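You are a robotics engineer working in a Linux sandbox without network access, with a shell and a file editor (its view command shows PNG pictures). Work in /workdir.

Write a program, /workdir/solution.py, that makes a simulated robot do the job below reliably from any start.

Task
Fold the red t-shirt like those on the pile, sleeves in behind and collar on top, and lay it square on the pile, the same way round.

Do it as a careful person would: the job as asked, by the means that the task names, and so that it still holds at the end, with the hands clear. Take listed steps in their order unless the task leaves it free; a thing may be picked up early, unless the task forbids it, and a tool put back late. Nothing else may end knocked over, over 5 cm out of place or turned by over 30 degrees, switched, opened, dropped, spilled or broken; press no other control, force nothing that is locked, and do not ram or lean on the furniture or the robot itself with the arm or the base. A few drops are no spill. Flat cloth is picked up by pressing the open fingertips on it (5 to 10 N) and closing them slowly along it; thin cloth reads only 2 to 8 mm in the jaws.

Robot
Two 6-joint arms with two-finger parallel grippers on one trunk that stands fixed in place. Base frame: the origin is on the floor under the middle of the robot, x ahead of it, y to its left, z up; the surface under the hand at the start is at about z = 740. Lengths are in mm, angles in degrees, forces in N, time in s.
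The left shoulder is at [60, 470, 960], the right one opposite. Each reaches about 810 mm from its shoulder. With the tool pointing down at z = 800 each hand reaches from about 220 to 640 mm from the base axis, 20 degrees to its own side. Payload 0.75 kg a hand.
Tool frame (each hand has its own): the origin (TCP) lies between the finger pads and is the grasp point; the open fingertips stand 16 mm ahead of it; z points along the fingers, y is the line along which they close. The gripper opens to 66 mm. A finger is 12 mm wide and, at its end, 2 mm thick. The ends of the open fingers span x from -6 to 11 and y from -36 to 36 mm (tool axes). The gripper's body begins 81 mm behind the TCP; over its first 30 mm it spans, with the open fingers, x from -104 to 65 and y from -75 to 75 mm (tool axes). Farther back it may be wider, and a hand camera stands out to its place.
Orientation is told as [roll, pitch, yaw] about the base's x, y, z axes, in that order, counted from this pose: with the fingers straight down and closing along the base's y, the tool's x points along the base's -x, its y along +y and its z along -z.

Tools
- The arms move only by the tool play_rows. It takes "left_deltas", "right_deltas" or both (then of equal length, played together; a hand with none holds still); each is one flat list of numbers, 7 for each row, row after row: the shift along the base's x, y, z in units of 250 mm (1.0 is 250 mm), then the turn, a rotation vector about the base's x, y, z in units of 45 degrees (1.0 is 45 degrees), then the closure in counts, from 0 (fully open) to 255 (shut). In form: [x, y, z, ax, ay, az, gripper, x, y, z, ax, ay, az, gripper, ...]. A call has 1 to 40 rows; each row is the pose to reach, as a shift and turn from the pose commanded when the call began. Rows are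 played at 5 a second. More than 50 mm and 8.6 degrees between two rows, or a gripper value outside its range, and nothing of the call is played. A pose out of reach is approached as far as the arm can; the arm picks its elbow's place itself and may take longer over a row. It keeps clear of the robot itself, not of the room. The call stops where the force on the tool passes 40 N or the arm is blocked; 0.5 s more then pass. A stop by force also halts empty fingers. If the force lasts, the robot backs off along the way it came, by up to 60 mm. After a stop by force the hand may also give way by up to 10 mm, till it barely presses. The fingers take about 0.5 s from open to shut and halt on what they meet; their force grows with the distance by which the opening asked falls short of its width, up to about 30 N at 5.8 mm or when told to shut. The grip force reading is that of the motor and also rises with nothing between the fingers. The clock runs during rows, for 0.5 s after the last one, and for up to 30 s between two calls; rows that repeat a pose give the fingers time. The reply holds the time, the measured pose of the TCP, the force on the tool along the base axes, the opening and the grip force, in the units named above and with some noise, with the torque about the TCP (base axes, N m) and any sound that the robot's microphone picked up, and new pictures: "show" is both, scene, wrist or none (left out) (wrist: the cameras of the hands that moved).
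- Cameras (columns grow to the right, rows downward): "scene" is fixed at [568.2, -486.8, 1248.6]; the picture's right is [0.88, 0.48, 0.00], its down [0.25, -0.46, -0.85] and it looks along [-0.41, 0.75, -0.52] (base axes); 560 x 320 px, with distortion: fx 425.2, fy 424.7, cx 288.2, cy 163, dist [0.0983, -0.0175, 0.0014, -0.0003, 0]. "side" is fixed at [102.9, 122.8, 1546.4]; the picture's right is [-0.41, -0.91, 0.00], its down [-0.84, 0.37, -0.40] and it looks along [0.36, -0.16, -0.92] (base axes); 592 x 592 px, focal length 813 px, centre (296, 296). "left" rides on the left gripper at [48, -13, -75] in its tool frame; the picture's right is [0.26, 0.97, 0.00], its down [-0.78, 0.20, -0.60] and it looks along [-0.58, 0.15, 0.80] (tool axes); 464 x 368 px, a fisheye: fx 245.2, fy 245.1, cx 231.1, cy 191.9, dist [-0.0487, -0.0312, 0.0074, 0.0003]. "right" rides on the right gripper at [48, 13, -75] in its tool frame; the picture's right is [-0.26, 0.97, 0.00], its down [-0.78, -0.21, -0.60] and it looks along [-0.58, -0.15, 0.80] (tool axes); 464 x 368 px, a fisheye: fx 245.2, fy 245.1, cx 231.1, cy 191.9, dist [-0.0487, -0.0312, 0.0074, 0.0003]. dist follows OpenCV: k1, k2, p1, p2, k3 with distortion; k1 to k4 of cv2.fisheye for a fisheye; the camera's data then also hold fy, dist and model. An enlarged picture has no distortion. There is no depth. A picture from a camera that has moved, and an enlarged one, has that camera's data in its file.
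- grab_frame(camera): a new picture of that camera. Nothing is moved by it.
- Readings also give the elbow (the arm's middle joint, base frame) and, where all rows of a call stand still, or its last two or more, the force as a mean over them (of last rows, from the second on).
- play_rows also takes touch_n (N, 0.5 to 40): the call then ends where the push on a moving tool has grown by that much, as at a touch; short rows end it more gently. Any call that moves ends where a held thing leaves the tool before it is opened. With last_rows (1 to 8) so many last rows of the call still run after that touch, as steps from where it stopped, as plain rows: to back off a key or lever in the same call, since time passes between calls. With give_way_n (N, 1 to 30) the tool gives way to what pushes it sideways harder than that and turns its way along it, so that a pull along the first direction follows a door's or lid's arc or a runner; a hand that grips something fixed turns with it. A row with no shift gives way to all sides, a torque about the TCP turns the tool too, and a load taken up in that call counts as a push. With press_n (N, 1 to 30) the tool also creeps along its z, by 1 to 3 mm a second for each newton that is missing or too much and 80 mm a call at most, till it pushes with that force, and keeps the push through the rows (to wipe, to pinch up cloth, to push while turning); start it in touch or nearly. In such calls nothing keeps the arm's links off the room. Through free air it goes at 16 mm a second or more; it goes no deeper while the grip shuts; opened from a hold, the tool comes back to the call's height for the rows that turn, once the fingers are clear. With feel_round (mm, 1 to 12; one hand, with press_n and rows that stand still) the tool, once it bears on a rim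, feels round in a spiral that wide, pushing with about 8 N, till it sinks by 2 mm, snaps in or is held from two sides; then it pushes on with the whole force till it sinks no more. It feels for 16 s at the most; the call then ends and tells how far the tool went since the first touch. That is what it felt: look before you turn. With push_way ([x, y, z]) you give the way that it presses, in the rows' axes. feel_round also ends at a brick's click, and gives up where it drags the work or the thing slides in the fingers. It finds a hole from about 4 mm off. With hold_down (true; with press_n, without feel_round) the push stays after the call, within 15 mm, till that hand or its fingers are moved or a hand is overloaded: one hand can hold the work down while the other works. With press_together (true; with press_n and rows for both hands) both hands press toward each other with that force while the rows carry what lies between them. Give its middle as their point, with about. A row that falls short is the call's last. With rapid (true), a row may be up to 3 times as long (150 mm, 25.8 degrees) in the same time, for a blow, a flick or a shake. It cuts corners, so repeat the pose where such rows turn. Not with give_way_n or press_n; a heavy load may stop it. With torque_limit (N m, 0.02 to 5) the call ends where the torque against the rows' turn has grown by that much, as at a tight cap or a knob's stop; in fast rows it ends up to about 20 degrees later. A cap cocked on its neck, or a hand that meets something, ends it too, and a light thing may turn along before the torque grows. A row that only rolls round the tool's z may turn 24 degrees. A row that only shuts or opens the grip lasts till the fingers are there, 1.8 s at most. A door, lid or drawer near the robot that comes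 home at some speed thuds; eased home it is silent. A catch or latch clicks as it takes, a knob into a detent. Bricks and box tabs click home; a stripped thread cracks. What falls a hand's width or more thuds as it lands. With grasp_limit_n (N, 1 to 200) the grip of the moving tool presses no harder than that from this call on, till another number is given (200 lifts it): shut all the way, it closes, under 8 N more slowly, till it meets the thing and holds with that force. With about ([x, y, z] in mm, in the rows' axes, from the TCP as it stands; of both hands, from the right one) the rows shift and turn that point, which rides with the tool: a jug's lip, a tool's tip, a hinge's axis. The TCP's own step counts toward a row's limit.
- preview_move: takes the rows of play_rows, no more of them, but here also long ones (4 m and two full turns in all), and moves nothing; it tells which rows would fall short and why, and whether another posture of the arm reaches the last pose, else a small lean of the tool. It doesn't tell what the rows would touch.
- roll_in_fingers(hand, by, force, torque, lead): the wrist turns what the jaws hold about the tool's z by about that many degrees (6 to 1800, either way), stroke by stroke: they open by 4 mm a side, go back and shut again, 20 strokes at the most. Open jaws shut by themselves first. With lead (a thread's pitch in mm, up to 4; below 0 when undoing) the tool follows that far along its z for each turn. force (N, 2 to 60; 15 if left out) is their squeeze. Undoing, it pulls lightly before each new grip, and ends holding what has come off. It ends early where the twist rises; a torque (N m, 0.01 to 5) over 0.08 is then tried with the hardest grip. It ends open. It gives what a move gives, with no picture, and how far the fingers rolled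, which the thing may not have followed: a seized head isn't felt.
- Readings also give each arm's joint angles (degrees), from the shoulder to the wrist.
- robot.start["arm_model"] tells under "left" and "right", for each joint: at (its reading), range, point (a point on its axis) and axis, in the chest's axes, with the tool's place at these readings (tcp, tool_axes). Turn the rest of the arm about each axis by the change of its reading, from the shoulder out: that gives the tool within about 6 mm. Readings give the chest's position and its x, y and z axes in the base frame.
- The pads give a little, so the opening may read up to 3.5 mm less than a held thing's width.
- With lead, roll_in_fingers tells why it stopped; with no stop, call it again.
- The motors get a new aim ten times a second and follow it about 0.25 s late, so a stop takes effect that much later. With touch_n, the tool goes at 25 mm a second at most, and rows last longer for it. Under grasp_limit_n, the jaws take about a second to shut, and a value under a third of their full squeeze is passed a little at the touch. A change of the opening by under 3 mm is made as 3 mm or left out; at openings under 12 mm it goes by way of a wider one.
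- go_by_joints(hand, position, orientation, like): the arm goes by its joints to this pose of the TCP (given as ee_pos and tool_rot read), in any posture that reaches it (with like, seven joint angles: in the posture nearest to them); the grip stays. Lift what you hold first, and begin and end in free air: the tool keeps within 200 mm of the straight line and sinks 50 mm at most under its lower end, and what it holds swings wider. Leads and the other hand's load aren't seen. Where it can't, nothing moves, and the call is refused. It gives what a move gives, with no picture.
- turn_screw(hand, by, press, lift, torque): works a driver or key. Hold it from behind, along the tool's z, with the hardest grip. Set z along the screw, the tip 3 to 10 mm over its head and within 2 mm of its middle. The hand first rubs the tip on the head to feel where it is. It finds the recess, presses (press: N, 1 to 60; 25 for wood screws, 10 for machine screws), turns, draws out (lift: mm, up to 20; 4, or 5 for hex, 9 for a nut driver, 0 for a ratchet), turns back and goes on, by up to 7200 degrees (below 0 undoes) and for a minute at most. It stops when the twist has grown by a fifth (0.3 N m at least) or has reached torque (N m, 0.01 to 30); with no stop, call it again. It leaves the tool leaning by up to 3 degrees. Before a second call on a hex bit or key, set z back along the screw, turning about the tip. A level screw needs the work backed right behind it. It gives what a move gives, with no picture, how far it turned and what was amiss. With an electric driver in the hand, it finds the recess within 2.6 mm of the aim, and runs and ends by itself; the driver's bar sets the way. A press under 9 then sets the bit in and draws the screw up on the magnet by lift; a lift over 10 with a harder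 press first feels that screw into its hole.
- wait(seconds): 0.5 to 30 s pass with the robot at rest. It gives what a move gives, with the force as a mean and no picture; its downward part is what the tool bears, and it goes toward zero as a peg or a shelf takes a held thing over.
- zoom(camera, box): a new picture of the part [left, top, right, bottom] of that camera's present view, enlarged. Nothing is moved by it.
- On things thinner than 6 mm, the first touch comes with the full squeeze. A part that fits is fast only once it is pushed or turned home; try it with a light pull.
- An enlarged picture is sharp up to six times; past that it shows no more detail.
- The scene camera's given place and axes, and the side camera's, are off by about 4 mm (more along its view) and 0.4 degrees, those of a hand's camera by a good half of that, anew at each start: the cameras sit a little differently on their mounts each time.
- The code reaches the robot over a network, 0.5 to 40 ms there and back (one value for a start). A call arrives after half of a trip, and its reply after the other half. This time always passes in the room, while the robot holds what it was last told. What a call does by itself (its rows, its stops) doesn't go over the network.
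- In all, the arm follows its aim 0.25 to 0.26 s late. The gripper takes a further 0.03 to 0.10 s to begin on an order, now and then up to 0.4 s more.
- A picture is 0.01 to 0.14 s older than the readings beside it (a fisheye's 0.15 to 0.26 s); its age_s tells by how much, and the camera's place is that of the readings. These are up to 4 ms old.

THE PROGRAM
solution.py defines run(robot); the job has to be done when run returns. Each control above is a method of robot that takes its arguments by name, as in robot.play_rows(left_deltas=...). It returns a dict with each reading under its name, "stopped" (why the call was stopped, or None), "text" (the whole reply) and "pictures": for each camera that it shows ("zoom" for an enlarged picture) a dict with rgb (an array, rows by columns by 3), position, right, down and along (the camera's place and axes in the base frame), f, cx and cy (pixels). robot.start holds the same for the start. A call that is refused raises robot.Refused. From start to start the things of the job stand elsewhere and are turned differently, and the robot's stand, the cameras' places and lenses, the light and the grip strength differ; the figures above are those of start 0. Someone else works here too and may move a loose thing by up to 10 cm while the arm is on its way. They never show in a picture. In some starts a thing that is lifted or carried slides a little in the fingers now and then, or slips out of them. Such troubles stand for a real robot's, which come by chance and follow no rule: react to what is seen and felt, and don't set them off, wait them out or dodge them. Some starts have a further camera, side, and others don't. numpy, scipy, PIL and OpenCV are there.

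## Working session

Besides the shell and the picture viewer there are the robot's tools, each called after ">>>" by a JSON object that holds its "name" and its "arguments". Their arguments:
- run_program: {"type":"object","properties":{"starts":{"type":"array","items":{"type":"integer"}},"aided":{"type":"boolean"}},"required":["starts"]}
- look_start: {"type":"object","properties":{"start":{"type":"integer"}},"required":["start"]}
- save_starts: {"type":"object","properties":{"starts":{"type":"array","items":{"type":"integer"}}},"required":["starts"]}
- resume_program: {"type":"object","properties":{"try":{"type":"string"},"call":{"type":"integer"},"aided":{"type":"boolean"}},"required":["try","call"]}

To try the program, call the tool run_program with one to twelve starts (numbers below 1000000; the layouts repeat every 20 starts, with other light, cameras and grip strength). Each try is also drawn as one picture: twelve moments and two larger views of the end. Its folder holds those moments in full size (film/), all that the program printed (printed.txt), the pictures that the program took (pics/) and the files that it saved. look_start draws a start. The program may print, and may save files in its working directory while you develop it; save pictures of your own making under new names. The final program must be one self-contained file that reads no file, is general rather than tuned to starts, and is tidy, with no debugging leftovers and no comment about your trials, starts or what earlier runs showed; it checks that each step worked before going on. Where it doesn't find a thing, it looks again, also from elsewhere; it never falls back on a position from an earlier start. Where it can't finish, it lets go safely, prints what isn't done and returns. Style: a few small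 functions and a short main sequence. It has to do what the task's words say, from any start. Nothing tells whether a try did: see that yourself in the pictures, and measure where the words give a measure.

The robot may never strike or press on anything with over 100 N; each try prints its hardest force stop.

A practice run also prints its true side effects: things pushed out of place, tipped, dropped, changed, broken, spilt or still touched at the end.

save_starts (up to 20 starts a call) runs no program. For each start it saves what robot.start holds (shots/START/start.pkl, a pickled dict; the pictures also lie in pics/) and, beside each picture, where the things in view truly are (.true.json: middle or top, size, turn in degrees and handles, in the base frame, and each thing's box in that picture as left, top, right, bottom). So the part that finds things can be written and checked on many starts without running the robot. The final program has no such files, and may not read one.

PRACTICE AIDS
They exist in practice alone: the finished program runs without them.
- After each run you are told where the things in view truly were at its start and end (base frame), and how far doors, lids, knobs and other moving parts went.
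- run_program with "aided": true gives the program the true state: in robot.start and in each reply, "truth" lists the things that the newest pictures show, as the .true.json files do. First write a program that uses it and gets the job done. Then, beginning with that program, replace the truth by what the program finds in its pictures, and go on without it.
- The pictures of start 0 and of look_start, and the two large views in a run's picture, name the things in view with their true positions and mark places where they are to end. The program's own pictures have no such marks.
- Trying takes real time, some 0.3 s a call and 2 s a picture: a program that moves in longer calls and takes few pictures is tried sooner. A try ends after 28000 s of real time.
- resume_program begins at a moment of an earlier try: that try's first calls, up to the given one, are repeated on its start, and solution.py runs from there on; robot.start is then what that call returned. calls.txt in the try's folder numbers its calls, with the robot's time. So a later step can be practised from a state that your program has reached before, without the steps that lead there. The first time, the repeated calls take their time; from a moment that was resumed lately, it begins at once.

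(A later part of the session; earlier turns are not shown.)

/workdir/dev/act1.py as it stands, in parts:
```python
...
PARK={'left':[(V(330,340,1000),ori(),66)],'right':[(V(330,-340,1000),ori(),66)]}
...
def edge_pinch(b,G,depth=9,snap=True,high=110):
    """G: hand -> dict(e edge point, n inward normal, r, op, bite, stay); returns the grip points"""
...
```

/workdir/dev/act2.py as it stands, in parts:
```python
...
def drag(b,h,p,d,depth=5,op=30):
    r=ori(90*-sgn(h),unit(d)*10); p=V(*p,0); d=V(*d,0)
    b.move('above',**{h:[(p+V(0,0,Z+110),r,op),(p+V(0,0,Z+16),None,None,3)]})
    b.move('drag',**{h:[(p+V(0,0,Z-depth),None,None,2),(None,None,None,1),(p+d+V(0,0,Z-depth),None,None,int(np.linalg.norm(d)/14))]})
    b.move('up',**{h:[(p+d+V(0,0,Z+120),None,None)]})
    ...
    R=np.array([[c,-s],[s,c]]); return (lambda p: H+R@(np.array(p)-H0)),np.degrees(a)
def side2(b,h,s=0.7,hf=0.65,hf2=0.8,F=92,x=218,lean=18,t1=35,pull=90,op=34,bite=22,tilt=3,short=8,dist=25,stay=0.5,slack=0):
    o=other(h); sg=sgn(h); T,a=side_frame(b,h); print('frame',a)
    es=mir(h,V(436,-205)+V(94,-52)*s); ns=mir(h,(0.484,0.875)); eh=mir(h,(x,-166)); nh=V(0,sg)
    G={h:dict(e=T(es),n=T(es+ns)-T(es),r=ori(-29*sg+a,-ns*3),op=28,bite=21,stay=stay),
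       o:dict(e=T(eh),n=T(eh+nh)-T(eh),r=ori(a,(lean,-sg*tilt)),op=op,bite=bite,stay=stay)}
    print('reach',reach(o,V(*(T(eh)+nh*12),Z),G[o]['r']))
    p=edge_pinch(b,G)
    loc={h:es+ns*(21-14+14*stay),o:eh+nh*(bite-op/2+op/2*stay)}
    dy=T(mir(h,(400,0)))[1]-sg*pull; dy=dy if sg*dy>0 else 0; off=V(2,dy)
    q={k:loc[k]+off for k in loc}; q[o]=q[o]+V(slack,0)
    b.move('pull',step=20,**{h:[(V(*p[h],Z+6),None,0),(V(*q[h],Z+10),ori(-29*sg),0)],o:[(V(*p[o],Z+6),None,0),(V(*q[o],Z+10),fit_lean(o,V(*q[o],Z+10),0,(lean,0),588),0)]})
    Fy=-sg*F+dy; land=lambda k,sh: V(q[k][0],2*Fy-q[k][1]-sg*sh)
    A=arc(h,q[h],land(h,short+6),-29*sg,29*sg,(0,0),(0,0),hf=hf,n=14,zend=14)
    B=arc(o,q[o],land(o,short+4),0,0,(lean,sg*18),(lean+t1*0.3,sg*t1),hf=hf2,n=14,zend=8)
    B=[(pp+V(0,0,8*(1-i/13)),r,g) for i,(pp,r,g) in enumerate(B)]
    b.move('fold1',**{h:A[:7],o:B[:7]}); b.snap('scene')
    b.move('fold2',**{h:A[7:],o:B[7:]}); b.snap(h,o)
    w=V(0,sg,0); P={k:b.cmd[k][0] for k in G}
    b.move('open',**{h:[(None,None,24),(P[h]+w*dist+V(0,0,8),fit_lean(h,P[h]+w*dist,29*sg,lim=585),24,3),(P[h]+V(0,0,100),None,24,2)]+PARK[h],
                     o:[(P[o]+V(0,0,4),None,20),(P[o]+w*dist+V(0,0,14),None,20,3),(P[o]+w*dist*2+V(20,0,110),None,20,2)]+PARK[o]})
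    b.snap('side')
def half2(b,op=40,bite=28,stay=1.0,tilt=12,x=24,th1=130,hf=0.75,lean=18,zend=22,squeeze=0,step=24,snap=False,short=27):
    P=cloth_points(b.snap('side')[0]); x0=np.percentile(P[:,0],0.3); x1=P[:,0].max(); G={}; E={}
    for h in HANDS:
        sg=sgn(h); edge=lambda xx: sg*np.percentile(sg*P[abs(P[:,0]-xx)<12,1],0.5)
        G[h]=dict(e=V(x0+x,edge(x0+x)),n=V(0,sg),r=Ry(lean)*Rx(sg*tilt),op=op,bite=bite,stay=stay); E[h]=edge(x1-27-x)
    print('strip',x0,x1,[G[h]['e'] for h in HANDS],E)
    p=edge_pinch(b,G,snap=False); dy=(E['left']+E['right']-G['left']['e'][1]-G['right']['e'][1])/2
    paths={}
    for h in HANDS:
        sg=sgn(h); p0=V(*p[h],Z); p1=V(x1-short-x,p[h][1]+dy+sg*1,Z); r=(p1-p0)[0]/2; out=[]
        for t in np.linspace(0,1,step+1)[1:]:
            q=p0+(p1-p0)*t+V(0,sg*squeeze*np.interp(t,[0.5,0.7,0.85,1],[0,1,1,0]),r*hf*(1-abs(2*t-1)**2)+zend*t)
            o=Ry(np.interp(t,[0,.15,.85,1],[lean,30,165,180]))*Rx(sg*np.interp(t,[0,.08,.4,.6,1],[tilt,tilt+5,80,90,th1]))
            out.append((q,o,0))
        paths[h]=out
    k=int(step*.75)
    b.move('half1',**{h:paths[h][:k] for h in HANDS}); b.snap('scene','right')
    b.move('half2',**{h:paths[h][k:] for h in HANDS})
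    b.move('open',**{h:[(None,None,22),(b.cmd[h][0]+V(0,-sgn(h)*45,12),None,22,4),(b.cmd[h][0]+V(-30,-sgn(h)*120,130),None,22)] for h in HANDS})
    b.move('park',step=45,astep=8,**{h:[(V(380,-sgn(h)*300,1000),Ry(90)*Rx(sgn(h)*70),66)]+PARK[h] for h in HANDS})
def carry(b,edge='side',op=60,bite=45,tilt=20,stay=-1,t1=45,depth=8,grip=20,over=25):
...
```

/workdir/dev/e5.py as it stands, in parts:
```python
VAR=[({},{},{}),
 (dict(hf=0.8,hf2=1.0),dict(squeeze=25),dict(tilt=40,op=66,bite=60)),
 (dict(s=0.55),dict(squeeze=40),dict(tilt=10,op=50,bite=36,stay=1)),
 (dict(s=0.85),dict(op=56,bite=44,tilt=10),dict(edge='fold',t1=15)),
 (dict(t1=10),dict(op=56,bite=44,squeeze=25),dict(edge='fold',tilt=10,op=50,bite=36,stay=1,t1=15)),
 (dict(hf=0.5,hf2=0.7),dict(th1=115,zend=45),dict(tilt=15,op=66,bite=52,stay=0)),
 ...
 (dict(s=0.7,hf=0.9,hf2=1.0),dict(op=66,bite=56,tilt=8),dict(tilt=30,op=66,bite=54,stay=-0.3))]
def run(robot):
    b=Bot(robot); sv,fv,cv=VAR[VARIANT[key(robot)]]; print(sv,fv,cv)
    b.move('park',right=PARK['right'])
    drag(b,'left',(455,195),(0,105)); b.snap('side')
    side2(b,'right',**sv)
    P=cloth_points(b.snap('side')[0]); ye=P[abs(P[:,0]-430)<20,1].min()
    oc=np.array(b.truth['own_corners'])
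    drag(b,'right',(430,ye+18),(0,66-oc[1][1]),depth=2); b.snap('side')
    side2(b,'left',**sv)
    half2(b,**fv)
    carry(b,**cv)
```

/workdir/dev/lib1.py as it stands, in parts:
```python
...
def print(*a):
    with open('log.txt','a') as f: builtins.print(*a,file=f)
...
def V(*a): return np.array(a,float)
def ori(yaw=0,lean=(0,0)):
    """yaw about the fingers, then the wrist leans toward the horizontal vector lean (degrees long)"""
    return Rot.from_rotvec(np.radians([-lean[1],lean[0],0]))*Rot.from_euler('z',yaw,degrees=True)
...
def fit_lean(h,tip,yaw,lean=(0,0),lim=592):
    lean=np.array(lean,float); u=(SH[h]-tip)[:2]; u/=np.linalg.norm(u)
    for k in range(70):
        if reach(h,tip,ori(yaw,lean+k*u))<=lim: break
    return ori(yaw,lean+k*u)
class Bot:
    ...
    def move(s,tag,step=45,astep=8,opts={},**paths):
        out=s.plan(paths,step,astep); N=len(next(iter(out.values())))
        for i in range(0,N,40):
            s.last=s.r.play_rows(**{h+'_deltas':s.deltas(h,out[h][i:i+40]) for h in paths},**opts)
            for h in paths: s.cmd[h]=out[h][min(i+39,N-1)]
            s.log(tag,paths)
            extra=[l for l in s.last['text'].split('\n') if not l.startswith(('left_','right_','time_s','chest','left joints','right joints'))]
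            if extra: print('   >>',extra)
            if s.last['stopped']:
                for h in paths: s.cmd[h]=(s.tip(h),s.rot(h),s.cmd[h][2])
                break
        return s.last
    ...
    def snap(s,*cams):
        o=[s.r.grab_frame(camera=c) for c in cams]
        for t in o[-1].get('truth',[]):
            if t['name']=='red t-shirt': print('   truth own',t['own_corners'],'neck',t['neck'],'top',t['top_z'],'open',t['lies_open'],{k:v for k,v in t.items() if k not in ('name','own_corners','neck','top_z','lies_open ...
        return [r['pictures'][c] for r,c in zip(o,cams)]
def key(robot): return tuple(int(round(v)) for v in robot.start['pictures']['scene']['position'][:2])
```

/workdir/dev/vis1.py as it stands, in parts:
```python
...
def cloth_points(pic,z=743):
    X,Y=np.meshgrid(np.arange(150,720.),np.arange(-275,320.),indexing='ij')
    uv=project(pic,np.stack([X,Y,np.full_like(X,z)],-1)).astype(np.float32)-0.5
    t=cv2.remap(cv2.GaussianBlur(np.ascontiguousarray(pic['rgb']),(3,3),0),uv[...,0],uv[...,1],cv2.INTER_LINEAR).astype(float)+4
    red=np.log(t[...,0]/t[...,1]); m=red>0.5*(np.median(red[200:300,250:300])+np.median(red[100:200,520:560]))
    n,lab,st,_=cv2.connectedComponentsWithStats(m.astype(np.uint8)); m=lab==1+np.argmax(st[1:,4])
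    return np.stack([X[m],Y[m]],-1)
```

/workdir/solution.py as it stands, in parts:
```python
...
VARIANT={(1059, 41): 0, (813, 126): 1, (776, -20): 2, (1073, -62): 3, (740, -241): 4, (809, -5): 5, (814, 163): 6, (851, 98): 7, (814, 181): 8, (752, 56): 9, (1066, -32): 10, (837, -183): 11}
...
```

```bash
cd /workdir; python3 - <<'E'
import re
s=open('dev/lib1.py').read()
s=s.replace("            if s.last['stopped']:\n","            if 'out of reach' in s.last['text']: raise RuntimeError('short '+tag)\n            if s.last['stopped']:\n")
open('dev/lib1.py','w').write(s)
s=open('dev/act2.py').read()
s=s.replace("o:dict(e=T(eh),n=T(eh+nh)-T(eh),r=ori(a,(lean,-sg*tilt)),op=op,bite=bite,stay=stay)}","o:dict(e=T(eh),n=T(eh+nh)-T(eh),r=fit_lean(o,V(*T(eh),Z),a,(np.clip((255-T(eh)[0])*0.42,0,18),-sg*tilt),592),op=op,bite=bite,stay=stay)}")
s=s.replace("    p=edge_pinch(b,G)\n    loc=","    p=edge_pinch(b,G,snap=False)\n    loc=")
s=s.replace("x=218,lean=18,t1=35","x=216,lean=14,t1=35")
open('dev/act2.py','w').write(s)
s=open('dev/e5.py').read()
s=s[:s.index('def run')]+'''def run(robot):
    b=Bot(robot); sv,fv,cv=VAR[VARIANT[key(robot)]]; print(sv,fv,cv)
    try:
        b.move('park',right=PARK['right'])
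        drag(b,'left',(452,192),(19,118)); b.snap('side')
        side2(b,'right',**sv)
        P=cloth_points(b.snap('side')[0]); ye=P[abs(P[:,0]-440)<20,1].min()
        oc=np.array(b.truth['own_corners'])
        drag(b,'right',(440,ye+18),(18,50-oc[1][1]),depth=3); b.snap('side')
        side2(b,'left',**sv)
        half2(b,**fv)
        carry(b,**cv)
    except RuntimeError as e: print('ABORT',e); builtins.print('ABORT',e)
'''
open('dev/e5.py','w').write(s)
E
python3 dev/mk.py lib1.py,vis1.py,act1.py,act2.py e5.py 19 59 119 139 39 1 11 13 17 29 24 14; cat dev/mk.py dev/tops.py dev/cam.py
```

```text
import sys,pickle
# mk.py lib exp starts...
lib,exp=sys.argv[1:3]; keys={}
for n,i in enumerate(sys.argv[3:]):
    s=pickle.load(open(f'/workdir/shots/{i}/start.pkl','rb')); keys[tuple(int(round(v)) for v in s['pictures']['scene']['position'][:2])]=n
open('/workdir/solution.py','w').write(''.join(open('/workdir/dev/'+l).read()+'\n' for l in lib.split(','))+f'\nVARIANT={keys!r}\n'+open('/workdir/dev/'+exp).read())
# tops.py run which(-1 last) starts... : rectified side views
import sys,glob
from cam import *; from montage import montage
run=sys.argv[1]; idx=[int(i) for i in sys.argv[2].split(',')]; ims=[];L=[]
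for st in sys.argv[3:]:
    fs=sorted(glob.glob(f'/workdir/runs/{run}_start{st}/pics/*_side.png'))
    for i in idx:
        if i>=len(fs): continue
        box=dict(x0=160,x1=680,y0=-250,y1=250,s=1.6 if len(idx)>1 else 1.25)
        ims.append(grid(topview(load(fs[i]),z=746,**box),**box,step=1000)); L.append(f'{st} {fs[i][-12:-9]}')
montage(ims,'/workdir/dev/m1.png',6 if len(ims)>12 else min(4,len(ims)),None,L)
import numpy as np, cv2, pickle, json
from PIL import Image
def project(pic, P):
    P=np.asarray(P,float)
    R=np.array([pic['right'],pic['down'],pic['along']],float)
    c=(P-np.asarray(pic['position'],float))@R.T
    z=c[...,2]; model=pic.get('model'); fx=pic['f']; fy=pic.get('fy',fx)
    if model=='fisheye':
        r=np.hypot(c[...,0],c[...,1])+1e-9
        th=np.arctan2(r,z); k=pic['dist']; t2=th*th
        d=th*(1+t2*(k[0]+t2*(k[1]+t2*(k[2]+t2*k[3]))))
        x=c[...,0]/r*d; y=c[...,1]/r*d; ok=th<1.2
    else:
        zz=np.maximum(z,1e-3); x=c[...,0]/zz; y=c[...,1]/zz; r2=x*x+y*y; ok=(z>1)&(r2<1.5)
        if model=='radial':
            k1,k2,p1,p2,k3=pic['dist']; g=1+r2*(k1+r2*(k2+r2*k3))
            x,y=x*g+2*p1*x*y+p2*(r2+2*x*x), y*g+p1*(r2+2*y*y)+2*p2*x*y
    u=fx*x+pic['cx']; v=fy*y+pic['cy']
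    return np.stack([np.where(ok,u,-1e4),np.where(ok,v,-1e4)],-1)
def topview(pic,z=742,x0=100,x1=750,y0=-620,y1=350,s=1.0):
    # row 0 = x1 (far), col 0 = y1 (left)
    xs=np.arange(x1,x0,-s); ys=np.arange(y1,y0,-s)
    X,Y=np.meshgrid(xs,ys,indexing='ij')
    uv=project(pic,np.stack([X,Y,np.full_like(X,z)],-1)).astype(np.float32)-0.5
    return cv2.remap(np.ascontiguousarray(pic['rgb']),uv[...,0],uv[...,1],cv2.INTER_LINEAR)
def grid(im,x0=100,x1=750,y0=-620,y1=350,s=1.0,step=100):
    im=im.copy()
    for x in range(int(np.ceil(x0/step))*step,int(x1),step):
        r=int((x1-x)/s); cv2.line(im,(0,r),(im.shape[1],r),(0,255,255),1); cv2.putText(im,str(x),(2,r-2),0,0.4,(0,255,255))
    for y in range(int(np.ceil(y0/step))*step,int(y1),step):
        c=int((y1-y)/s); cv2.line(im,(c,0),(c,im.shape[0]),(0,255,255),1); cv2.putText(im,str(y),(c+2,12),0,0.4,(0,255,255))
    return im
def load(png):
    d=json.load(open(png[:-4]+'.json')); d['rgb']=np.array(Image.open(png).convert('RGB')); return d
def start(i): return pickle.load(open(f'/workdir/shots/{i}/start.pkl','rb'))
```

>>> {"name": "run_program", "arguments": {"starts": [19,59,119,139,39,1,11,13,17,29,24,14], "aided": true}}

```text
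start 19: the program ran to its end; ended at 36 s after 22 calls; force stops 0; side effects: none; picture: runs/008_start19/film.png
truly, at the start (base frame, mm): red t-shirt middle [421.0, 0.0, 742.0], its own corners (two of the hem, then the upper outer ends) [[189.0, -167.0, 742.0], [190.0, 166.0, 742.0], [536.0, 252.0, 743.0], [536.0, -253.0, 743.0]], the middle of its top edge [624.0, 0.0, 742.0], 100% lying open; folded red t-shirt middle [374.0, -435.0, 792.0], turned -108.0 degrees; folded red t-shirt middle [379.0, -434.0, 771.0], turned -107.0 degrees; folded red t-shirt middle [372.0, -437.0, 750.0], turned -110.0 degrees
truly, at the end (base frame, mm): red t-shirt middle [458.0, -112.0, 744.0], its own corners (two of the hem, then the upper outer ends) [[208.0, -221.0, 759.0], [267.0, 69.0, 742.0], [609.0, 92.0, 742.0], [519.0, -106.0, 754.0]], the middle of its top edge [654.0, -171.0, 742.0], 83% lying open
ABORT short above

start 59: the program ran to its end; ended at 38 s after 22 calls; force stops 0; side effects: none; picture: runs/008_start59/film.png
truly, at the start (base frame, mm): red t-shirt middle [421.0, 0.0, 742.0], its own corners (two of the hem, then the upper outer ends) [[189.0, -167.0, 742.0], [190.0, 166.0, 742.0], [536.0, 252.0, 743.0], [536.0, -253.0, 743.0]], the middle of its top edge [624.0, 0.0, 742.0], 100% lying open; folded red t-shirt middle [374.0, -435.0, 792.0], turned -108.0 degrees; folded red t-shirt middle [379.0, -434.0, 771.0], turned -107.0 degrees; folded red t-shirt middle [372.0, -437.0, 750.0], turned -110.0 degrees
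truly, at the end (base frame, mm): red t-shirt middle [458.0, -106.0, 742.0], its own corners (two of the hem, then the upper outer ends) [[217.0, -243.0, 743.0], [245.0, 79.0, 742.0], [588.0, 136.0, 742.0], [554.0, -366.0, 741.0]], the middle of its top edge [657.0, -122.0, 742.0], 100% lying open
ABORT short above

start 119: the program ran to its end; ended at 36 s after 22 calls; force stops 0; side effects: none; picture: runs/008_start119/film.png
truly, at the start (base frame, mm): red t-shirt middle [421.0, 0.0, 742.0], its own corners (two of the hem, then the upper outer ends) [[189.0, -167.0, 742.0], [190.0, 166.0, 742.0], [536.0, 252.0, 743.0], [536.0, -253.0, 743.0]], the middle of its top edge [624.0, 0.0, 742.0], 100% lying open; folded red t-shirt middle [374.0, -435.0, 792.0], turned -108.0 degrees; folded red t-shirt middle [379.0, -434.0, 771.0], turned -107.0 degrees; folded red t-shirt middle [372.0, -437.0, 750.0], turned -110.0 degrees
truly, at the end (base frame, mm): red t-shirt middle [455.0, -109.0, 744.0], its own corners (two of the hem, then the upper outer ends) [[204.0, -200.0, 759.0], [262.0, 71.0, 742.0], [605.0, 94.0, 742.0], [523.0, -99.0, 758.0]], the middle of its top edge [649.0, -170.0, 742.0], 83% lying open
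ABORT short above

start 139: the program ran to its end; ended at 37 s after 22 calls; force stops 0; side effects: none; picture: runs/008_start139/film.png
truly, at the start (base frame, mm): red t-shirt middle [421.0, 0.0, 742.0], its own corners (two of the hem, then the upper outer ends) [[189.0, -167.0, 742.0], [190.0, 166.0, 742.0], [536.0, 252.0, 743.0], [536.0, -253.0, 743.0]], the middle of its top edge [624.0, 0.0, 742.0], 100% lying open; folded red t-shirt middle [374.0, -435.0, 792.0], turned -108.0 degrees; folded red t-shirt middle [379.0, -434.0, 771.0], turned -107.0 degrees; folded red t-shirt middle [372.0, -437.0, 750.0], turned -110.0 degrees
truly, at the end (base frame, mm): red t-shirt middle [458.0, -111.0, 742.0], its own corners (two of the hem, then the upper outer ends) [[215.0, -251.0, 742.0], [248.0, 77.0, 742.0], [590.0, 130.0, 742.0], [550.0, -372.0, 742.0]], the middle of its top edge [657.0, -128.0, 742.0], 100% lying open
ABORT short above

start 39: the program ran to its end; ended at 65 s after 40 calls; force stops 1, the hardest at 40 N; side effects: give tee is still touched; picture: runs/008_start39/film.png
truly, at the start (base frame, mm): red t-shirt middle [421.0, 0.0, 742.0], its own corners (two of the hem, then the upper outer ends) [[189.0, -167.0, 742.0], [190.0, 166.0, 742.0], [536.0, 252.0, 743.0], [536.0, -253.0, 743.0]], the middle of its top edge [624.0, 0.0, 742.0], 100% lying open; folded red t-shirt middle [374.0, -435.0, 792.0], turned -108.0 degrees; folded red t-shirt middle [379.0, -434.0, 771.0], turned -107.0 degrees; folded red t-shirt middle [372.0, -437.0, 750.0], turned -110.0 degrees
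truly, at the end (base frame, mm): red t-shirt middle [511.0, -16.0, 754.0], its own corners (two of the hem, then the upper outer ends) [[591.0, -73.0, 768.0], [626.0, 77.0, 774.0], [520.0, -57.0, 755.0], [516.0, 19.0, 749.0]], the middle of its top edge [633.0, 10.0, 742.0], 31% lying open; folded red t-shirt middle [379.0, -434.0, 771.0], turned -107.0 degrees; folded red t-shirt middle [374.0, -435.0, 792.0], turned -108.0 degrees; folded red t-shirt middle [372.0, -437.0, 750.0], turned -110.0 degrees
ABORT short half2

start 1: the program ran to its end; ended at 37 s after 22 calls; force stops 0; side effects: none; picture: runs/008_start1/film.png
truly, at the start (base frame, mm): red t-shirt middle [421.0, 0.0, 742.0], its own corners (two of the hem, then the upper outer ends) [[189.0, -167.0, 742.0], [190.0, 166.0, 742.0], [536.0, 252.0, 743.0], [536.0, -253.0, 743.0]], the middle of its top edge [624.0, 0.0, 742.0], 100% lying open; folded red t-shirt middle [376.0, -444.0, 792.0], turned -85.0 degrees; folded red t-shirt middle [383.0, -434.0, 771.0], turned -84.0 degrees; folded red t-shirt middle [378.0, -443.0, 750.0], turned -86.0 degrees
truly, at the end (base frame, mm): red t-shirt middle [437.0, -72.0, 744.0], its own corners (two of the hem, then the upper outer ends) [[210.0, -106.0, 754.0], [239.0, 102.0, 742.0], [581.0, 130.0, 742.0], [541.0, -72.0, 763.0]], the middle of its top edge [627.0, -133.0, 742.0], 79% lying open
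ABORT short above

start 11: the program ran to its end; ended at 83 s after 44 calls; force stops 0; side effects: none; picture: runs/008_start11/film.png
truly, at the start (base frame, mm): red t-shirt middle [421.0, 0.0, 742.0], its own corners (two of the hem, then the upper outer ends) [[190.0, -167.0, 742.0], [190.0, 166.0, 742.0], [536.0, 252.0, 743.0], [536.0, -252.0, 743.0]], the middle of its top edge [624.0, 0.0, 742.0], 100% lying open; folded red t-shirt middle [404.0, -440.0, 792.0], turned -63.0 degrees; folded red t-shirt middle [406.0, -437.0, 771.0], turned -62.0 degrees; folded red t-shirt middle [405.0, -446.0, 750.0], turned -64.0 degrees
truly, at the end (base frame, mm): red t-shirt middle [500.0, -33.0, 753.0], its own corners (two of the hem, then the upper outer ends) [[556.0, -105.0, 750.0], [567.0, 23.0, 750.0], [535.0, -71.0, 754.0], [529.0, 0.0, 750.0]], the middle of its top edge [620.0, -42.0, 742.0], 31% lying open; folded red t-shirt middle [406.0, -437.0, 771.0], turned -62.0 degrees; folded red t-shirt middle [404.0, -440.0, 792.0], turned -63.0 degrees; folded red t-shirt middle [405.0, -446.0, 750.0], turned -64.0 degrees
ABORT short above

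start 13: the program ran to its end; ended at 41 s after 24 calls; force stops 0; side effects: give tee is still touched; picture: runs/008_start13/film.png
truly, at the start (base frame, mm): red t-shirt middle [421.0, 0.0, 742.0], its own corners (two of the hem, then the upper outer ends) [[189.0, -167.0, 742.0], [190.0, 166.0, 742.0], [536.0, 252.0, 743.0], [536.0, -253.0, 743.0]], the middle of its top edge [624.0, 0.0, 742.0], 100% lying open; folded red t-shirt middle [386.0, -448.0, 792.0], turned -65.0 degrees; folded red t-shirt middle [389.0, -445.0, 771.0], turned -64.0 degrees; folded red t-shirt middle [387.0, -453.0, 750.0], turned -66.0 degrees
truly, at the end (base frame, mm): red t-shirt middle [438.0, -75.0, 744.0], its own corners (two of the hem, then the upper outer ends) [[209.0, -119.0, 757.0], [236.0, 83.0, 749.0], [564.0, 115.0, 747.0], [535.0, -68.0, 754.0]], the middle of its top edge [633.0, -124.0, 742.0], 80% lying open
ABORT short close

start 17: the program ran to its end; ended at 36 s after 22 calls; force stops 0; side effects: none; picture: runs/008_start17/film.png
truly, at the start (base frame, mm): red t-shirt middle [421.0, 0.0, 742.0], its own corners (two of the hem, then the upper outer ends) [[189.0, -167.0, 742.0], [190.0, 166.0, 742.0], [536.0, 252.0, 743.0], [536.0, -253.0, 743.0]], the middle of its top edge [624.0, 0.0, 742.0], 100% lying open; folded red t-shirt middle [462.0, -462.0, 792.0], turned -107.0 degrees; folded red t-shirt middle [467.0, -461.0, 771.0], turned -106.0 degrees; folded red t-shirt middle [460.0, -464.0, 750.0], turned -109.0 degrees
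truly, at the end (base frame, mm): red t-shirt middle [449.0, -77.0, 744.0], its own corners (two of the hem, then the upper outer ends) [[218.0, -109.0, 751.0], [255.0, 106.0, 742.0], [602.0, 123.0, 742.0], [551.0, -83.0, 756.0]], the middle of its top edge [637.0, -141.0, 742.0], 81% lying open
ABORT short above

start 29: the program ran to its end; ended at 38 s after 22 calls; force stops 0; side effects: none; picture: runs/008_start29/film.png
truly, at the start (base frame, mm): red t-shirt middle [421.0, 0.0, 742.0], its own corners (two of the hem, then the upper outer ends) [[189.0, -167.0, 742.0], [190.0, 166.0, 742.0], [536.0, 252.0, 743.0], [536.0, -253.0, 743.0]], the middle of its top edge [624.0, 0.0, 742.0], 100% lying open; folded red t-shirt middle [342.0, -442.0, 792.0], turned -74.0 degrees; folded red t-shirt middle [347.0, -434.0, 771.0], turned -73.0 degrees; folded red t-shirt middle [344.0, -439.0, 750.0], turned -76.0 degrees
truly, at the end (base frame, mm): red t-shirt middle [444.0, -84.0, 744.0], its own corners (two of the hem, then the upper outer ends) [[201.0, -184.0, 755.0], [238.0, 83.0, 742.0], [578.0, 132.0, 742.0], [526.0, -76.0, 759.0]], the middle of its top edge [641.0, -128.0, 742.0], 84% lying open
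ABORT short above

start 24: the program ran to its end; ended at 64 s after 40 calls; force stops 0; side effects: give tee is still touched; picture: runs/008_start24/film.png
truly, at the start (base frame, mm): red t-shirt middle [421.0, 0.0, 742.0], its own corners (two of the hem, then the upper outer ends) [[189.0, -167.0, 742.0], [190.0, 166.0, 742.0], [536.0, 252.0, 743.0], [536.0, -253.0, 743.0]], the middle of its top edge [624.0, 0.0, 742.0], 100% lying open; folded red t-shirt middle [390.0, -422.0, 792.0], turned -117.0 degrees; folded red t-shirt middle [395.0, -416.0, 771.0], turned -116.0 degrees; folded red t-shirt middle [387.0, -419.0, 750.0], turned -119.0 degrees
truly, at the end (base frame, mm): red t-shirt middle [481.0, -7.0, 759.0], its own corners (two of the hem, then the upper outer ends) [[546.0, -48.0, 763.0], [550.0, 36.0, 772.0], [527.0, -31.0, 756.0], [510.0, 24.0, 754.0]], the middle of its top edge [610.0, -5.0, 742.0], 32% lying open; folded red t-shirt middle [395.0, -416.0, 771.0], turned -116.0 degrees; folded red t-shirt middle [390.0, -422.0, 792.0], turned -117.0 degrees; folded red t-shirt middle [387.0, -419.0, 750.0], turned -119.0 degrees
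ABORT short half2

start 14: the program ran to its end; ended at 64 s after 40 calls; force stops 1, the hardest at 40 N; side effects: give tee is still touched; picture: runs/008_start14/film.png
truly, at the start (base frame, mm): red t-shirt middle [421.0, 0.0, 742.0], its own corners (two of the hem, then the upper outer ends) [[189.0, -167.0, 742.0], [190.0, 166.0, 742.0], [536.0, 252.0, 743.0], [536.0, -253.0, 743.0]], the middle of its top edge [624.0, 0.0, 742.0], 100% lying open; folded red t-shirt middle [442.0, -400.0, 792.0], turned -114.0 degrees; folded red t-shirt middle [447.0, -396.0, 771.0], turned -113.0 degrees; folded red t-shirt middle [439.0, -397.0, 750.0], turned -115.0 degrees
truly, at the end (base frame, mm): red t-shirt middle [494.0, -9.0, 757.0], its own corners (two of the hem, then the upper outer ends) [[574.0, -18.0, 748.0], [602.0, 49.0, 756.0], [522.0, -53.0, 751.0], [504.0, 34.0, 750.0]], the middle of its top edge [601.0, -4.0, 742.0], 27% lying open; folded red t-shirt middle [447.0, -396.0, 771.0], turned -113.0 degrees; folded red t-shirt middle [439.0, -397.0, 750.0], turned -115.0 degrees; folded red t-shirt middle [442.0, -400.0, 792.0], turned -114.0 degrees
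ABORT short half2
```

```bash
cd /workdir/dev; python3 tops.py 008 2,3 19 59 119 139 39 1 11 13 17 29 24 14; cat ../runs/008_start19/log.txt | cut -c1-200
```

```text
{} {} {}
park     t=1.6/3 r cmd=[ 330. -340. 1000.] err=[0.4 1.5 8.8] rerr=[ 0.3  0.2 -0.1] F=[2.4, 1.1, 1.3] gap=65.9
above    t=5.1/9 l cmd=[452. 192. 757.] err=[-0.1 -1.7  6.8] rerr=[ 1.5 -0.2  0.1] F=[0.8, -0.1, 1.8] gap=30.0
drag     t=7.8/45 l cmd=[471. 310. 736.] err=[-1.6 -7.9  5.3] rerr=[ 1.  -0.3 -0.4] F=[3.1, -4.0, 5.3] gap=30.0
up       t=8.9/57 l cmd=[471. 310. 861.] err=[-8.8  0.8 -8.3] rerr=[ 1.7  1.5 -0.2] F=[-0.5, -1.3, -1.5] gap=30.0
   truth own [[228.0, -69.0, 742.0], [208.0, 263.0, 742.0], [552.0, 367.0, 742.0], [568.0, -137.0, 742.0]] neck [647.0, 118.0, 742.0] top 748.0 open 1.0 {'centre': [447.0, 110.0, 742.0]}
frame 2.648357600491183
reach 571.1554249601016
above    t=12.4/63 r cmd=[ 546.  -123.1  757.7] err=[-1.3 -3.2  2.4] rerr=[-0.1 -0.5 -0. ] F=[0.9, 0.4, 0.4] gap=28.1
above    t=12.4/63 l cmd=[253.7 -62.3 757.9] err=[-1.4 -2.8  2.4] rerr=[-0.3 -0.8 -0.1] F=[0.7, -0.8, 0.0] gap=33.1
press    t=13.6/76 r cmd=[ 547.3 -120.   732.7] err=[-2.9 -5.9  7. ] rerr=[-0.3 -0.1 -0. ] F=[-10.9, -8.9, 11.6] gap=28.9
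press    t=13.6/76 l cmd=[255.1 -59.5 732.9] err=[-0.3 -3.   8.9] rerr=[-0.4 -0.7 -0.1] F=[-0.1, -2.1, 11.6] gap=33.5
close    t=15.3/119 r cmd=[ 550.4 -113.7  732.2] err=[ 0.2 -4.3  7.9] rerr=[ 0.3 -1.  -0.2] F=[-6.3, -5.7, 9.0] gap=2.3
close    t=15.3/119 l cmd=[254.7 -51.  732.3] err=[ 0.1 -5.4  9.8] rerr=[-1.6 -1.1  0.1] F=[2.1, -7.4, 8.8] gap=0.0
pull     t=17.2/160 r cmd=[ 510.6 -212.1  751. ] err=[-5.9  1.6 -9. ] rerr=[-0.3  0.4  0. ] F=[5.1, 3.3, -1.8] gap=2.3
pull     t=17.2/160 l cmd=[ 218.  -135.5  751. ] err=[-0.   6.4 -3.2] rerr=[ 1.1 -0.8  0.8] F=[-2.5, 6.5, 1.5] gap=0.0
fold1    t=19.1/200 r cmd=[510.6 -82.  832.6] err=[-3.6 -6.1 -7.8] rerr=[-0.5  0.8 -0.4] F=[-1.1, -1.5, 0.2] gap=2.3
fold1    t=19.1/200 l cmd=[218.  -81.  792.9] err=[ -3.9   5.3 -14.1] rerr=[1.5 0.1 0.4] F=[2.7, -4.3, -2.4] gap=0.0
   truth own [[192.0, -91.0, 742.0], [244.0, 235.0, 742.0], [596.0, 264.0, 742.0], [518.0, -87.0, 835.0]] neck [642.0, 1.0, 742.0] top 840.0 open 0.95 {'centre': [444.0, 42.0, 748.0]}
fold2    t=21.1/240 r cmd=[510.6  48.2 755. ] err=[-0.9 -6.1  0.6] rerr=[ 0.3  0.6 -0.4] F=[0.2, 0.7, 1.6] gap=2.3
fold2    t=21.1/240 l cmd=[218.  -26.5 749. ] err=[-0.7 -1.1  2.7] rerr=[ 0.1 -0.5  0.7] F=[-0.1, -1.1, 1.5] gap=0.0
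   truth own [[193.0, -51.0, 759.0], [244.0, 235.0, 742.0], [596.0, 264.0, 742.0], [516.0, 46.0, 771.0]] neck [642.0, 1.0, 742.0] top 778.0 open 0.83 {'centre': [445.0, 59.0, 744.0]}
open     t=25.2/282 r cmd=[ 330. -340. 1000.] err=[-0.2  4.2  1.6] rerr=[ 0.6  0.  -0. ] F=[3.2, 1.6, 1.9] gap=65.5
open     t=25.2/282 l cmd=[ 330.  340. 1000.] err=[-0.7 -2.3 -3.3] rerr=[-0.3  0.9  0.2] F=[-0.3, 0.2, -1.4] gap=65.9
   truth own [[192.0, -42.0, 759.0], [244.0, 235.0, 742.0], [597.0, 263.0, 742.0], [509.0, 69.0, 754.0]] neck [640.0, -1.0, 742.0] top 764.0 open 0.83 {'centre': [443.0, 61.0, 744.0]}
   truth own [[192.0, -42.0, 759.0], [244.0, 235.0, 742.0], [597.0, 263.0, 742.0], [509.0, 69.0, 754.0]] neck [640.0, -1.0, 742.0] top 764.0 open 0.83 {'centre': [443.0, 61.0, 744.0]}
above    t=28.8/292 r cmd=[440. -53. 757.] err=[ 0.3 -2.1  1.8] rerr=[-1.6 -0.5 -0.5] F=[1.9, 1.7, 0.7] gap=29.6
drag     t=32.5/392 r cmd=[ 458. -238.  738.] err=[-2.7  8.5  5.8] rerr=[-0.8 -0.7  0.5] F=[3.1, 4.5, 6.9] gap=29.6
up       t=33.6/413 r cmd=[ 458. -238.  861.] err=[-9.1 -1.2 -7.1] rerr=[-1.9  1.3  0.4] F=[-0.5, 1.0, -1.4] gap=29.6
   truth own [[208.0, -221.0, 759.0], [267.0, 69.0, 742.0], [609.0, 92.0, 742.0], [519.0, -106.0, 754.0]] neck [654.0, -171.0, 742.0] top 764.0 open 0.83 {'centre': [458.0, -112.0, 744.0]}
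frame -10.11085849286621
reach 577.9751184446457
above    t=36.3/422 l cmd=[589.4  81.4 757.8] err=[-38.2  39.1 112.5] rerr=[ 0.3 -0.3 -3. ] F=[-0.9, -0.4, 0.8] gap=32.0
above    t=36.3/422 r cmd=[291.6  59.  757.7] err=[ 14.7 -30.4  88.5] rerr=[ 0.2  0.1 -7.7] F=[-3.0, -7.4, -0.9] gap=32.8
   >> ['left hand out of reach, approached as far as the arm can: row 10 (row 10: the arm is stretched; short by 23.0 mm and 1.0 degrees)']
ABORT short above
```

View /workdir/dev/m1.png

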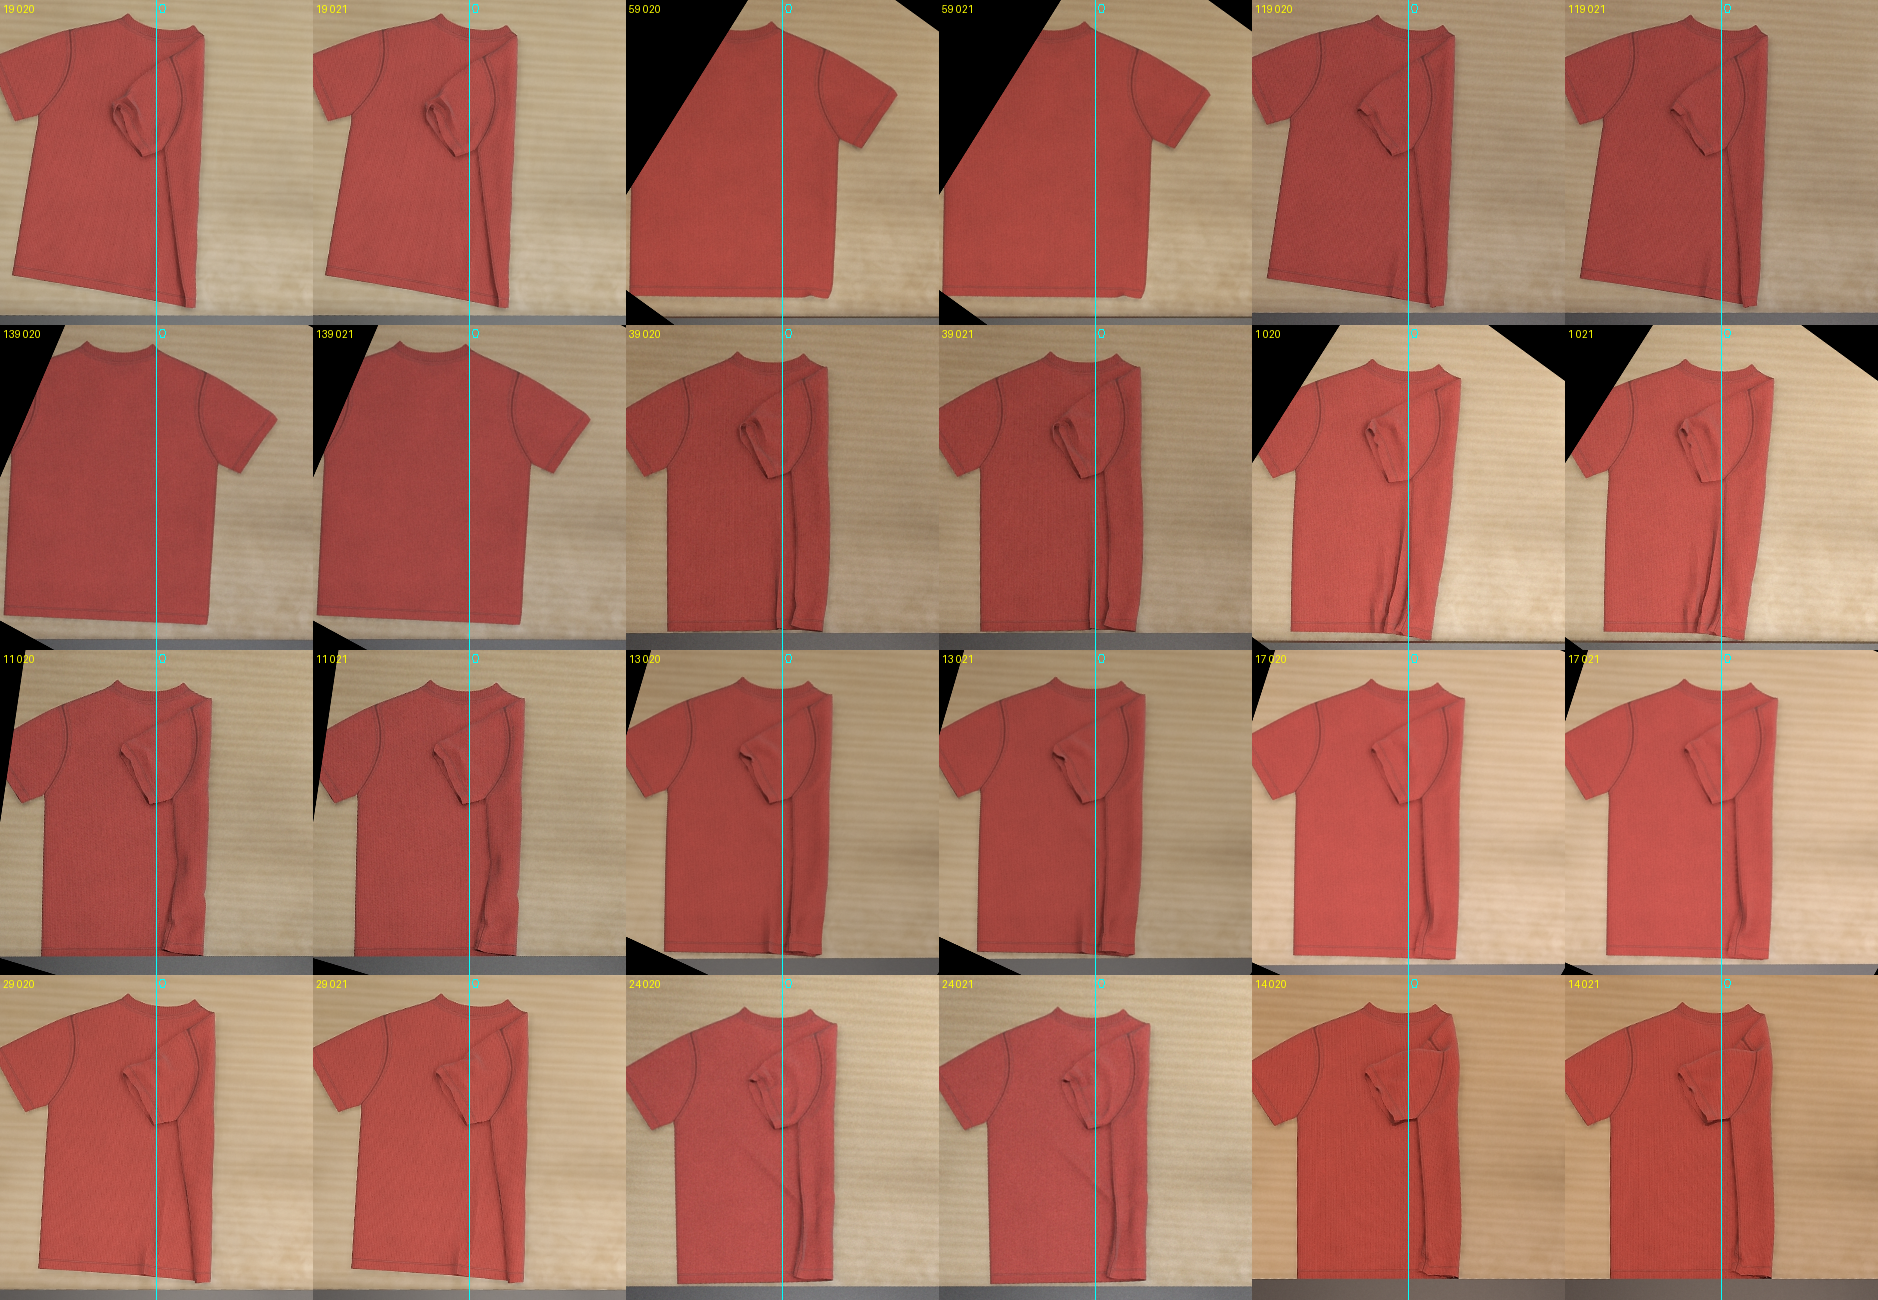

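```bash
cd /workdir/dev; python3 tops.py 008 4,5,6,7 39 11 24 14; for s in 59 139 119 29 1 39 11 13 17 24 14; do echo == $s; grep -E "^(close|pull)" ../runs/008_start$s/log.txt | sed -E 's/t=[^ ]+ //; s/rerr=\[[^]]*\]//' | cut -c1-130| grep close; done; grep -hE ">>|STOP" ../runs/008_start{39,11,24,14,13}/log.txt | cut -c1-260
```

```text
== 59
close    r cmd=[ 545.2 -117.   732.2] err=[ 2.9 -4.9  8.7]  F=[-6.1, -5.6, 8.3] gap=0.0
close    l cmd=[253.1 -56.4 732.4] err=[ 0.6 -6.1  9.6]  F=[1.5, -6.9, 9.5] gap=3.3
== 139
close    r cmd=[ 558.2 -124.1  732.2] err=[ 4.8 -4.9  8.8]  F=[-6.5, -5.7, 9.5] gap=0.0
close    l cmd=[253.  -57.5 732.4] err=[-0.7 -3.7  9.6]  F=[2.2, -6.8, 7.9] gap=0.0
== 119
close    r cmd=[ 531.6 -109.5  732.2] err=[ 1.4 -3.9  7.9]  F=[-6.7, -5.9, 9.7] gap=3.8
close    l cmd=[252.3 -56.4 732.4] err=[-0.4 -4.2  9.6]  F=[2.2, -6.7, 8.6] gap=0.0
== 29
close    r cmd=[ 542.7 -123.8  732.2] err=[ 2.2 -4.2 10.4]  F=[-5.3, -4.6, 10.6] gap=2.8
close    l cmd=[252.6 -66.  732.4] err=[-4.1 -6.1 12.1]  F=[2.6, -8.8, 10.6] gap=2.2
== 1
close    r cmd=[ 545.7 -118.6  732.2] err=[ 1.5 -3.2  8.1]  F=[-6.5, -4.7, 8.7] gap=4.8
close    l cmd=[248.8 -58.4 732.4] err=[ 1.5 -5.8 11.6]  F=[2.2, -7.5, 10.6] gap=3.8
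== 39
close    r cmd=[ 544.8 -112.   732.2] err=[ 3.  -5.4  8.1]  F=[-6.0, -5.1, 10.4] gap=2.5
close    l cmd=[252.7 -55.5 732.4] err=[-1.  -5.8  9.6]  F=[1.0, -7.1, 8.1] gap=1.9
close    l cmd=[546.9 125.3 732.2] err=[2.2 4.  8.5]  F=[-6.1, 5.1, 8.6] gap=4.3
close    r cmd=[251.6  72.4 732.2] err=[-2.6  3.6  5.9]  F=[2.3, 7.7, 8.0] gap=0.0
close    l cmd=[222.7  34.6 735.2] err=[ 1.3 24.7  7.8]  F=[1.4, -3.3, 0.4] gap=3.9 STOP stopped in row 5 (left hand): the force o
close    r cmd=[ 220.8 -108.   735.2] err=[  0.2 -25.7   7.5]  F=[0.9, 2.4, 0.8] gap=10.2 STOP stopped in row 5 (left hand): the f
== 11
close    r cmd=[ 547.5 -117.3  732.2] err=[ 3.1 -3.6 11.2]  F=[-7.2, -4.8, 10.8] gap=3.0
close    l cmd=[266.4 -58.8 732.3] err=[-0.  -5.3  9. ]  F=[2.5, -7.9, 8.4] gap=2.4
close    l cmd=[560.6 118.1 732.3] err=[1.4 3.1 9. ]  F=[-7.2, 5.9, 9.1] gap=2.4
close    r cmd=[272.8  82.3 732.5] err=[ 2.5  5.6 12.2]  F=[3.8, 7.2, 9.6] gap=2.2
close    l cmd=[213.2  41.5 734.7] err=[1.9 4.4 7. ]  F=[-1.4, 4.7, 5.8] gap=2.4
close    r cmd=[ 214.4 -107.5  734.7] err=[ 1.6 -5.6 10.4]  F=[-0.6, -5.0, 10.1] gap=3.0
== 13
close    r cmd=[ 548.  -111.7  732.2] err=[ 2.9 -3.3 10.1]  F=[-4.6, -4.6, 9.8] gap=3.4
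close    l cmd=[250.9 -46.7 732.4] err=[-2.6 -6.8  9.9]  F=[1.4, -8.3, 8.6] gap=2.5
close    l cmd=[555.5 104.6 732.2] err=[2.1 7.4 9.6]  F=[2.7, -1.2, 10.6] gap=2.9
close    r cmd=[253.2  58.5 732.2] err=[ 2.6  6.2 12.7]  F=[2.8, 6.5, 10.3] gap=0.0
== 17
close    r cmd=[ 545.8 -118.8  732.2] err=[ 1.3 -4.7  6.4]  F=[-5.9, -5.3, 7.7] gap=2.5
close    l cmd=[248.6 -60.2 732.4] err=[ 1.4 -2.7  8.9]  F=[3.4, -8.3, 8.2] gap=3.3
== 24
close    r cmd=[ 547.5 -120.3  732.2] err=[ 1.4 -3.   9.5]  F=[-6.9, -5.2, 9.4] gap=2.5
close    l cmd=[252.8 -60.9 732.4] err=[-3.2 -5.4  7.9]  F=[2.8, -8.3, 8.6] gap=5.0
close    l cmd=[531.9 132.8 732.2] err=[1.6 4.1 8.5]  F=[-6.2, 4.9, 9.1] gap=3.0
close    r cmd=[240.7  63.5 732.9] err=[-1.7  3.5  8.3]  F=[2.1, 5.9, 8.8] gap=3.0
close    l cmd=[208.7  39.9 734.7] err=[1.8 4.8 5.8]  F=[-2.9, 4.9, 5.8] gap=3.4
close    r cmd=[208.3 -75.4 734.7] err=[ 2.4 -3.5  8.3]  F=[-1.1, -4.6, 9.5] gap=3.4
== 14
close    r cmd=[ 548.2 -117.7  732.2] err=[ 1.7 -3.  11. ]  F=[-5.6, -4.9, 11.1] gap=2.8
close    l cmd=[252.  -58.  732.4] err=[-2.  -4.7  6.9]  F=[0.6, -6.6, 8.9] gap=3.6
close    l cmd=[535.  126.  732.2] err=[2.7 4.9 7.5]  F=[-5.4, 5.5, 8.3] gap=3.4
close    r cmd=[241.8  59.6 732.7] err=[ 1.7  2.9 10.5]  F=[0.6, 3.3, 10.3] gap=5.0
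close    l cmd=[219.6  -4.3 734.9] err=[ 1.4 30.7  3. ]  F=[2.6, -4.4, 1.2] gap=21.3 STOP stopped in row 3 (right hand): the force
close    r cmd=[219.5 -66.2 734.9] err=[  1.8 -39.8  12.7]  F=[1.8, 2.4, 0.8] gap=26.0 STOP stopped in row 3 (right hand): the for
close    t=55.5/625 l cmd=[222.7  34.6 735.2] err=[ 1.3 24.7  7.8] rerr=[0.2 0.2 0.9] F=[1.4, -3.3, 0.4] gap=3.9 STOP stopped in row 5 (left hand): the force on the tool passed its limit at 40 N (the readings are from after the stop); the commanded pose is now
close    t=55.5/625 r cmd=[ 220.8 -108.   735.2] err=[  0.2 -25.7   7.5] rerr=[-0.4  0.1 -1.1] F=[0.9, 2.4, 0.8] gap=10.2 STOP stopped in row 5 (left hand): the force on the tool passed its limit at 40 N (the readings are from after the stop); the commanded po
   >> ['stops so far: 1, the hardest at 40 N', 'stopped in row 5 (left hand): the force on the tool passed its limit at 40 N (the readings are from after the stop); the commanded pose is now the measured one']
   >> ['stops so far: 1, the hardest at 40 N']
   >> ['left hand out of reach, approached as far as the arm can: row 8 (row 8: joint 2, 6 at its end (1 is at the shoulder); short by 18.0 mm and 4.0 degrees)', 'right hand out of reach, approached as far as the arm can: row 8 (row 8: joint 2, 6 at its end (1
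   >> ['right hand out of reach, approached as far as the arm can: row 13 (row 13: joint 6 at its end (1 is at the shoulder); short by 9.0 mm and 3.0 degrees)']
   >> ['left hand out of reach, approached as far as the arm can: row 7 (row 7: joint 6 at its end (1 is at the shoulder); short by 7.0 mm and 3.0 degrees)']
close    t=54.8/660 l cmd=[219.6  -4.3 734.9] err=[ 1.4 30.7  3. ] rerr=[ 0.1 -0.2  0.4] F=[2.6, -4.4, 1.2] gap=21.3 STOP stopped in row 3 (right hand): the force on the tool passed its limit at 40 N (the readings are from after the stop); the commanded pose i
close    t=54.8/660 r cmd=[219.5 -66.2 734.9] err=[  1.8 -39.8  12.7] rerr=[-0.9  0.4 -0.9] F=[1.8, 2.4, 0.8] gap=26.0 STOP stopped in row 3 (right hand): the force on the tool passed its limit at 40 N (the readings are from after the stop); the commanded pose
   >> ['stops so far: 1, the hardest at 40 N', 'stopped in row 3 (right hand): the force on the tool passed its limit at 40 N (the readings are from after the stop); the commanded pose is now the measured one']
   >> ['stops so far: 1, the hardest at 40 N']
   >> ['left hand out of reach, approached as far as the arm can: row 8 (row 8: joint 6 at its end (1 is at the shoulder); short by 13.0 mm and 3.0 degrees)', 'right hand out of reach, approached as far as the arm can: row 8 (row 8: joint 6 at its end (1 is at
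   >> ['left hand out of reach, approached as far as the arm can: row 5 (row 5: joint 2 at its end (1 is at the shoulder); short by 4.0 mm and 0.0 degrees)']
```

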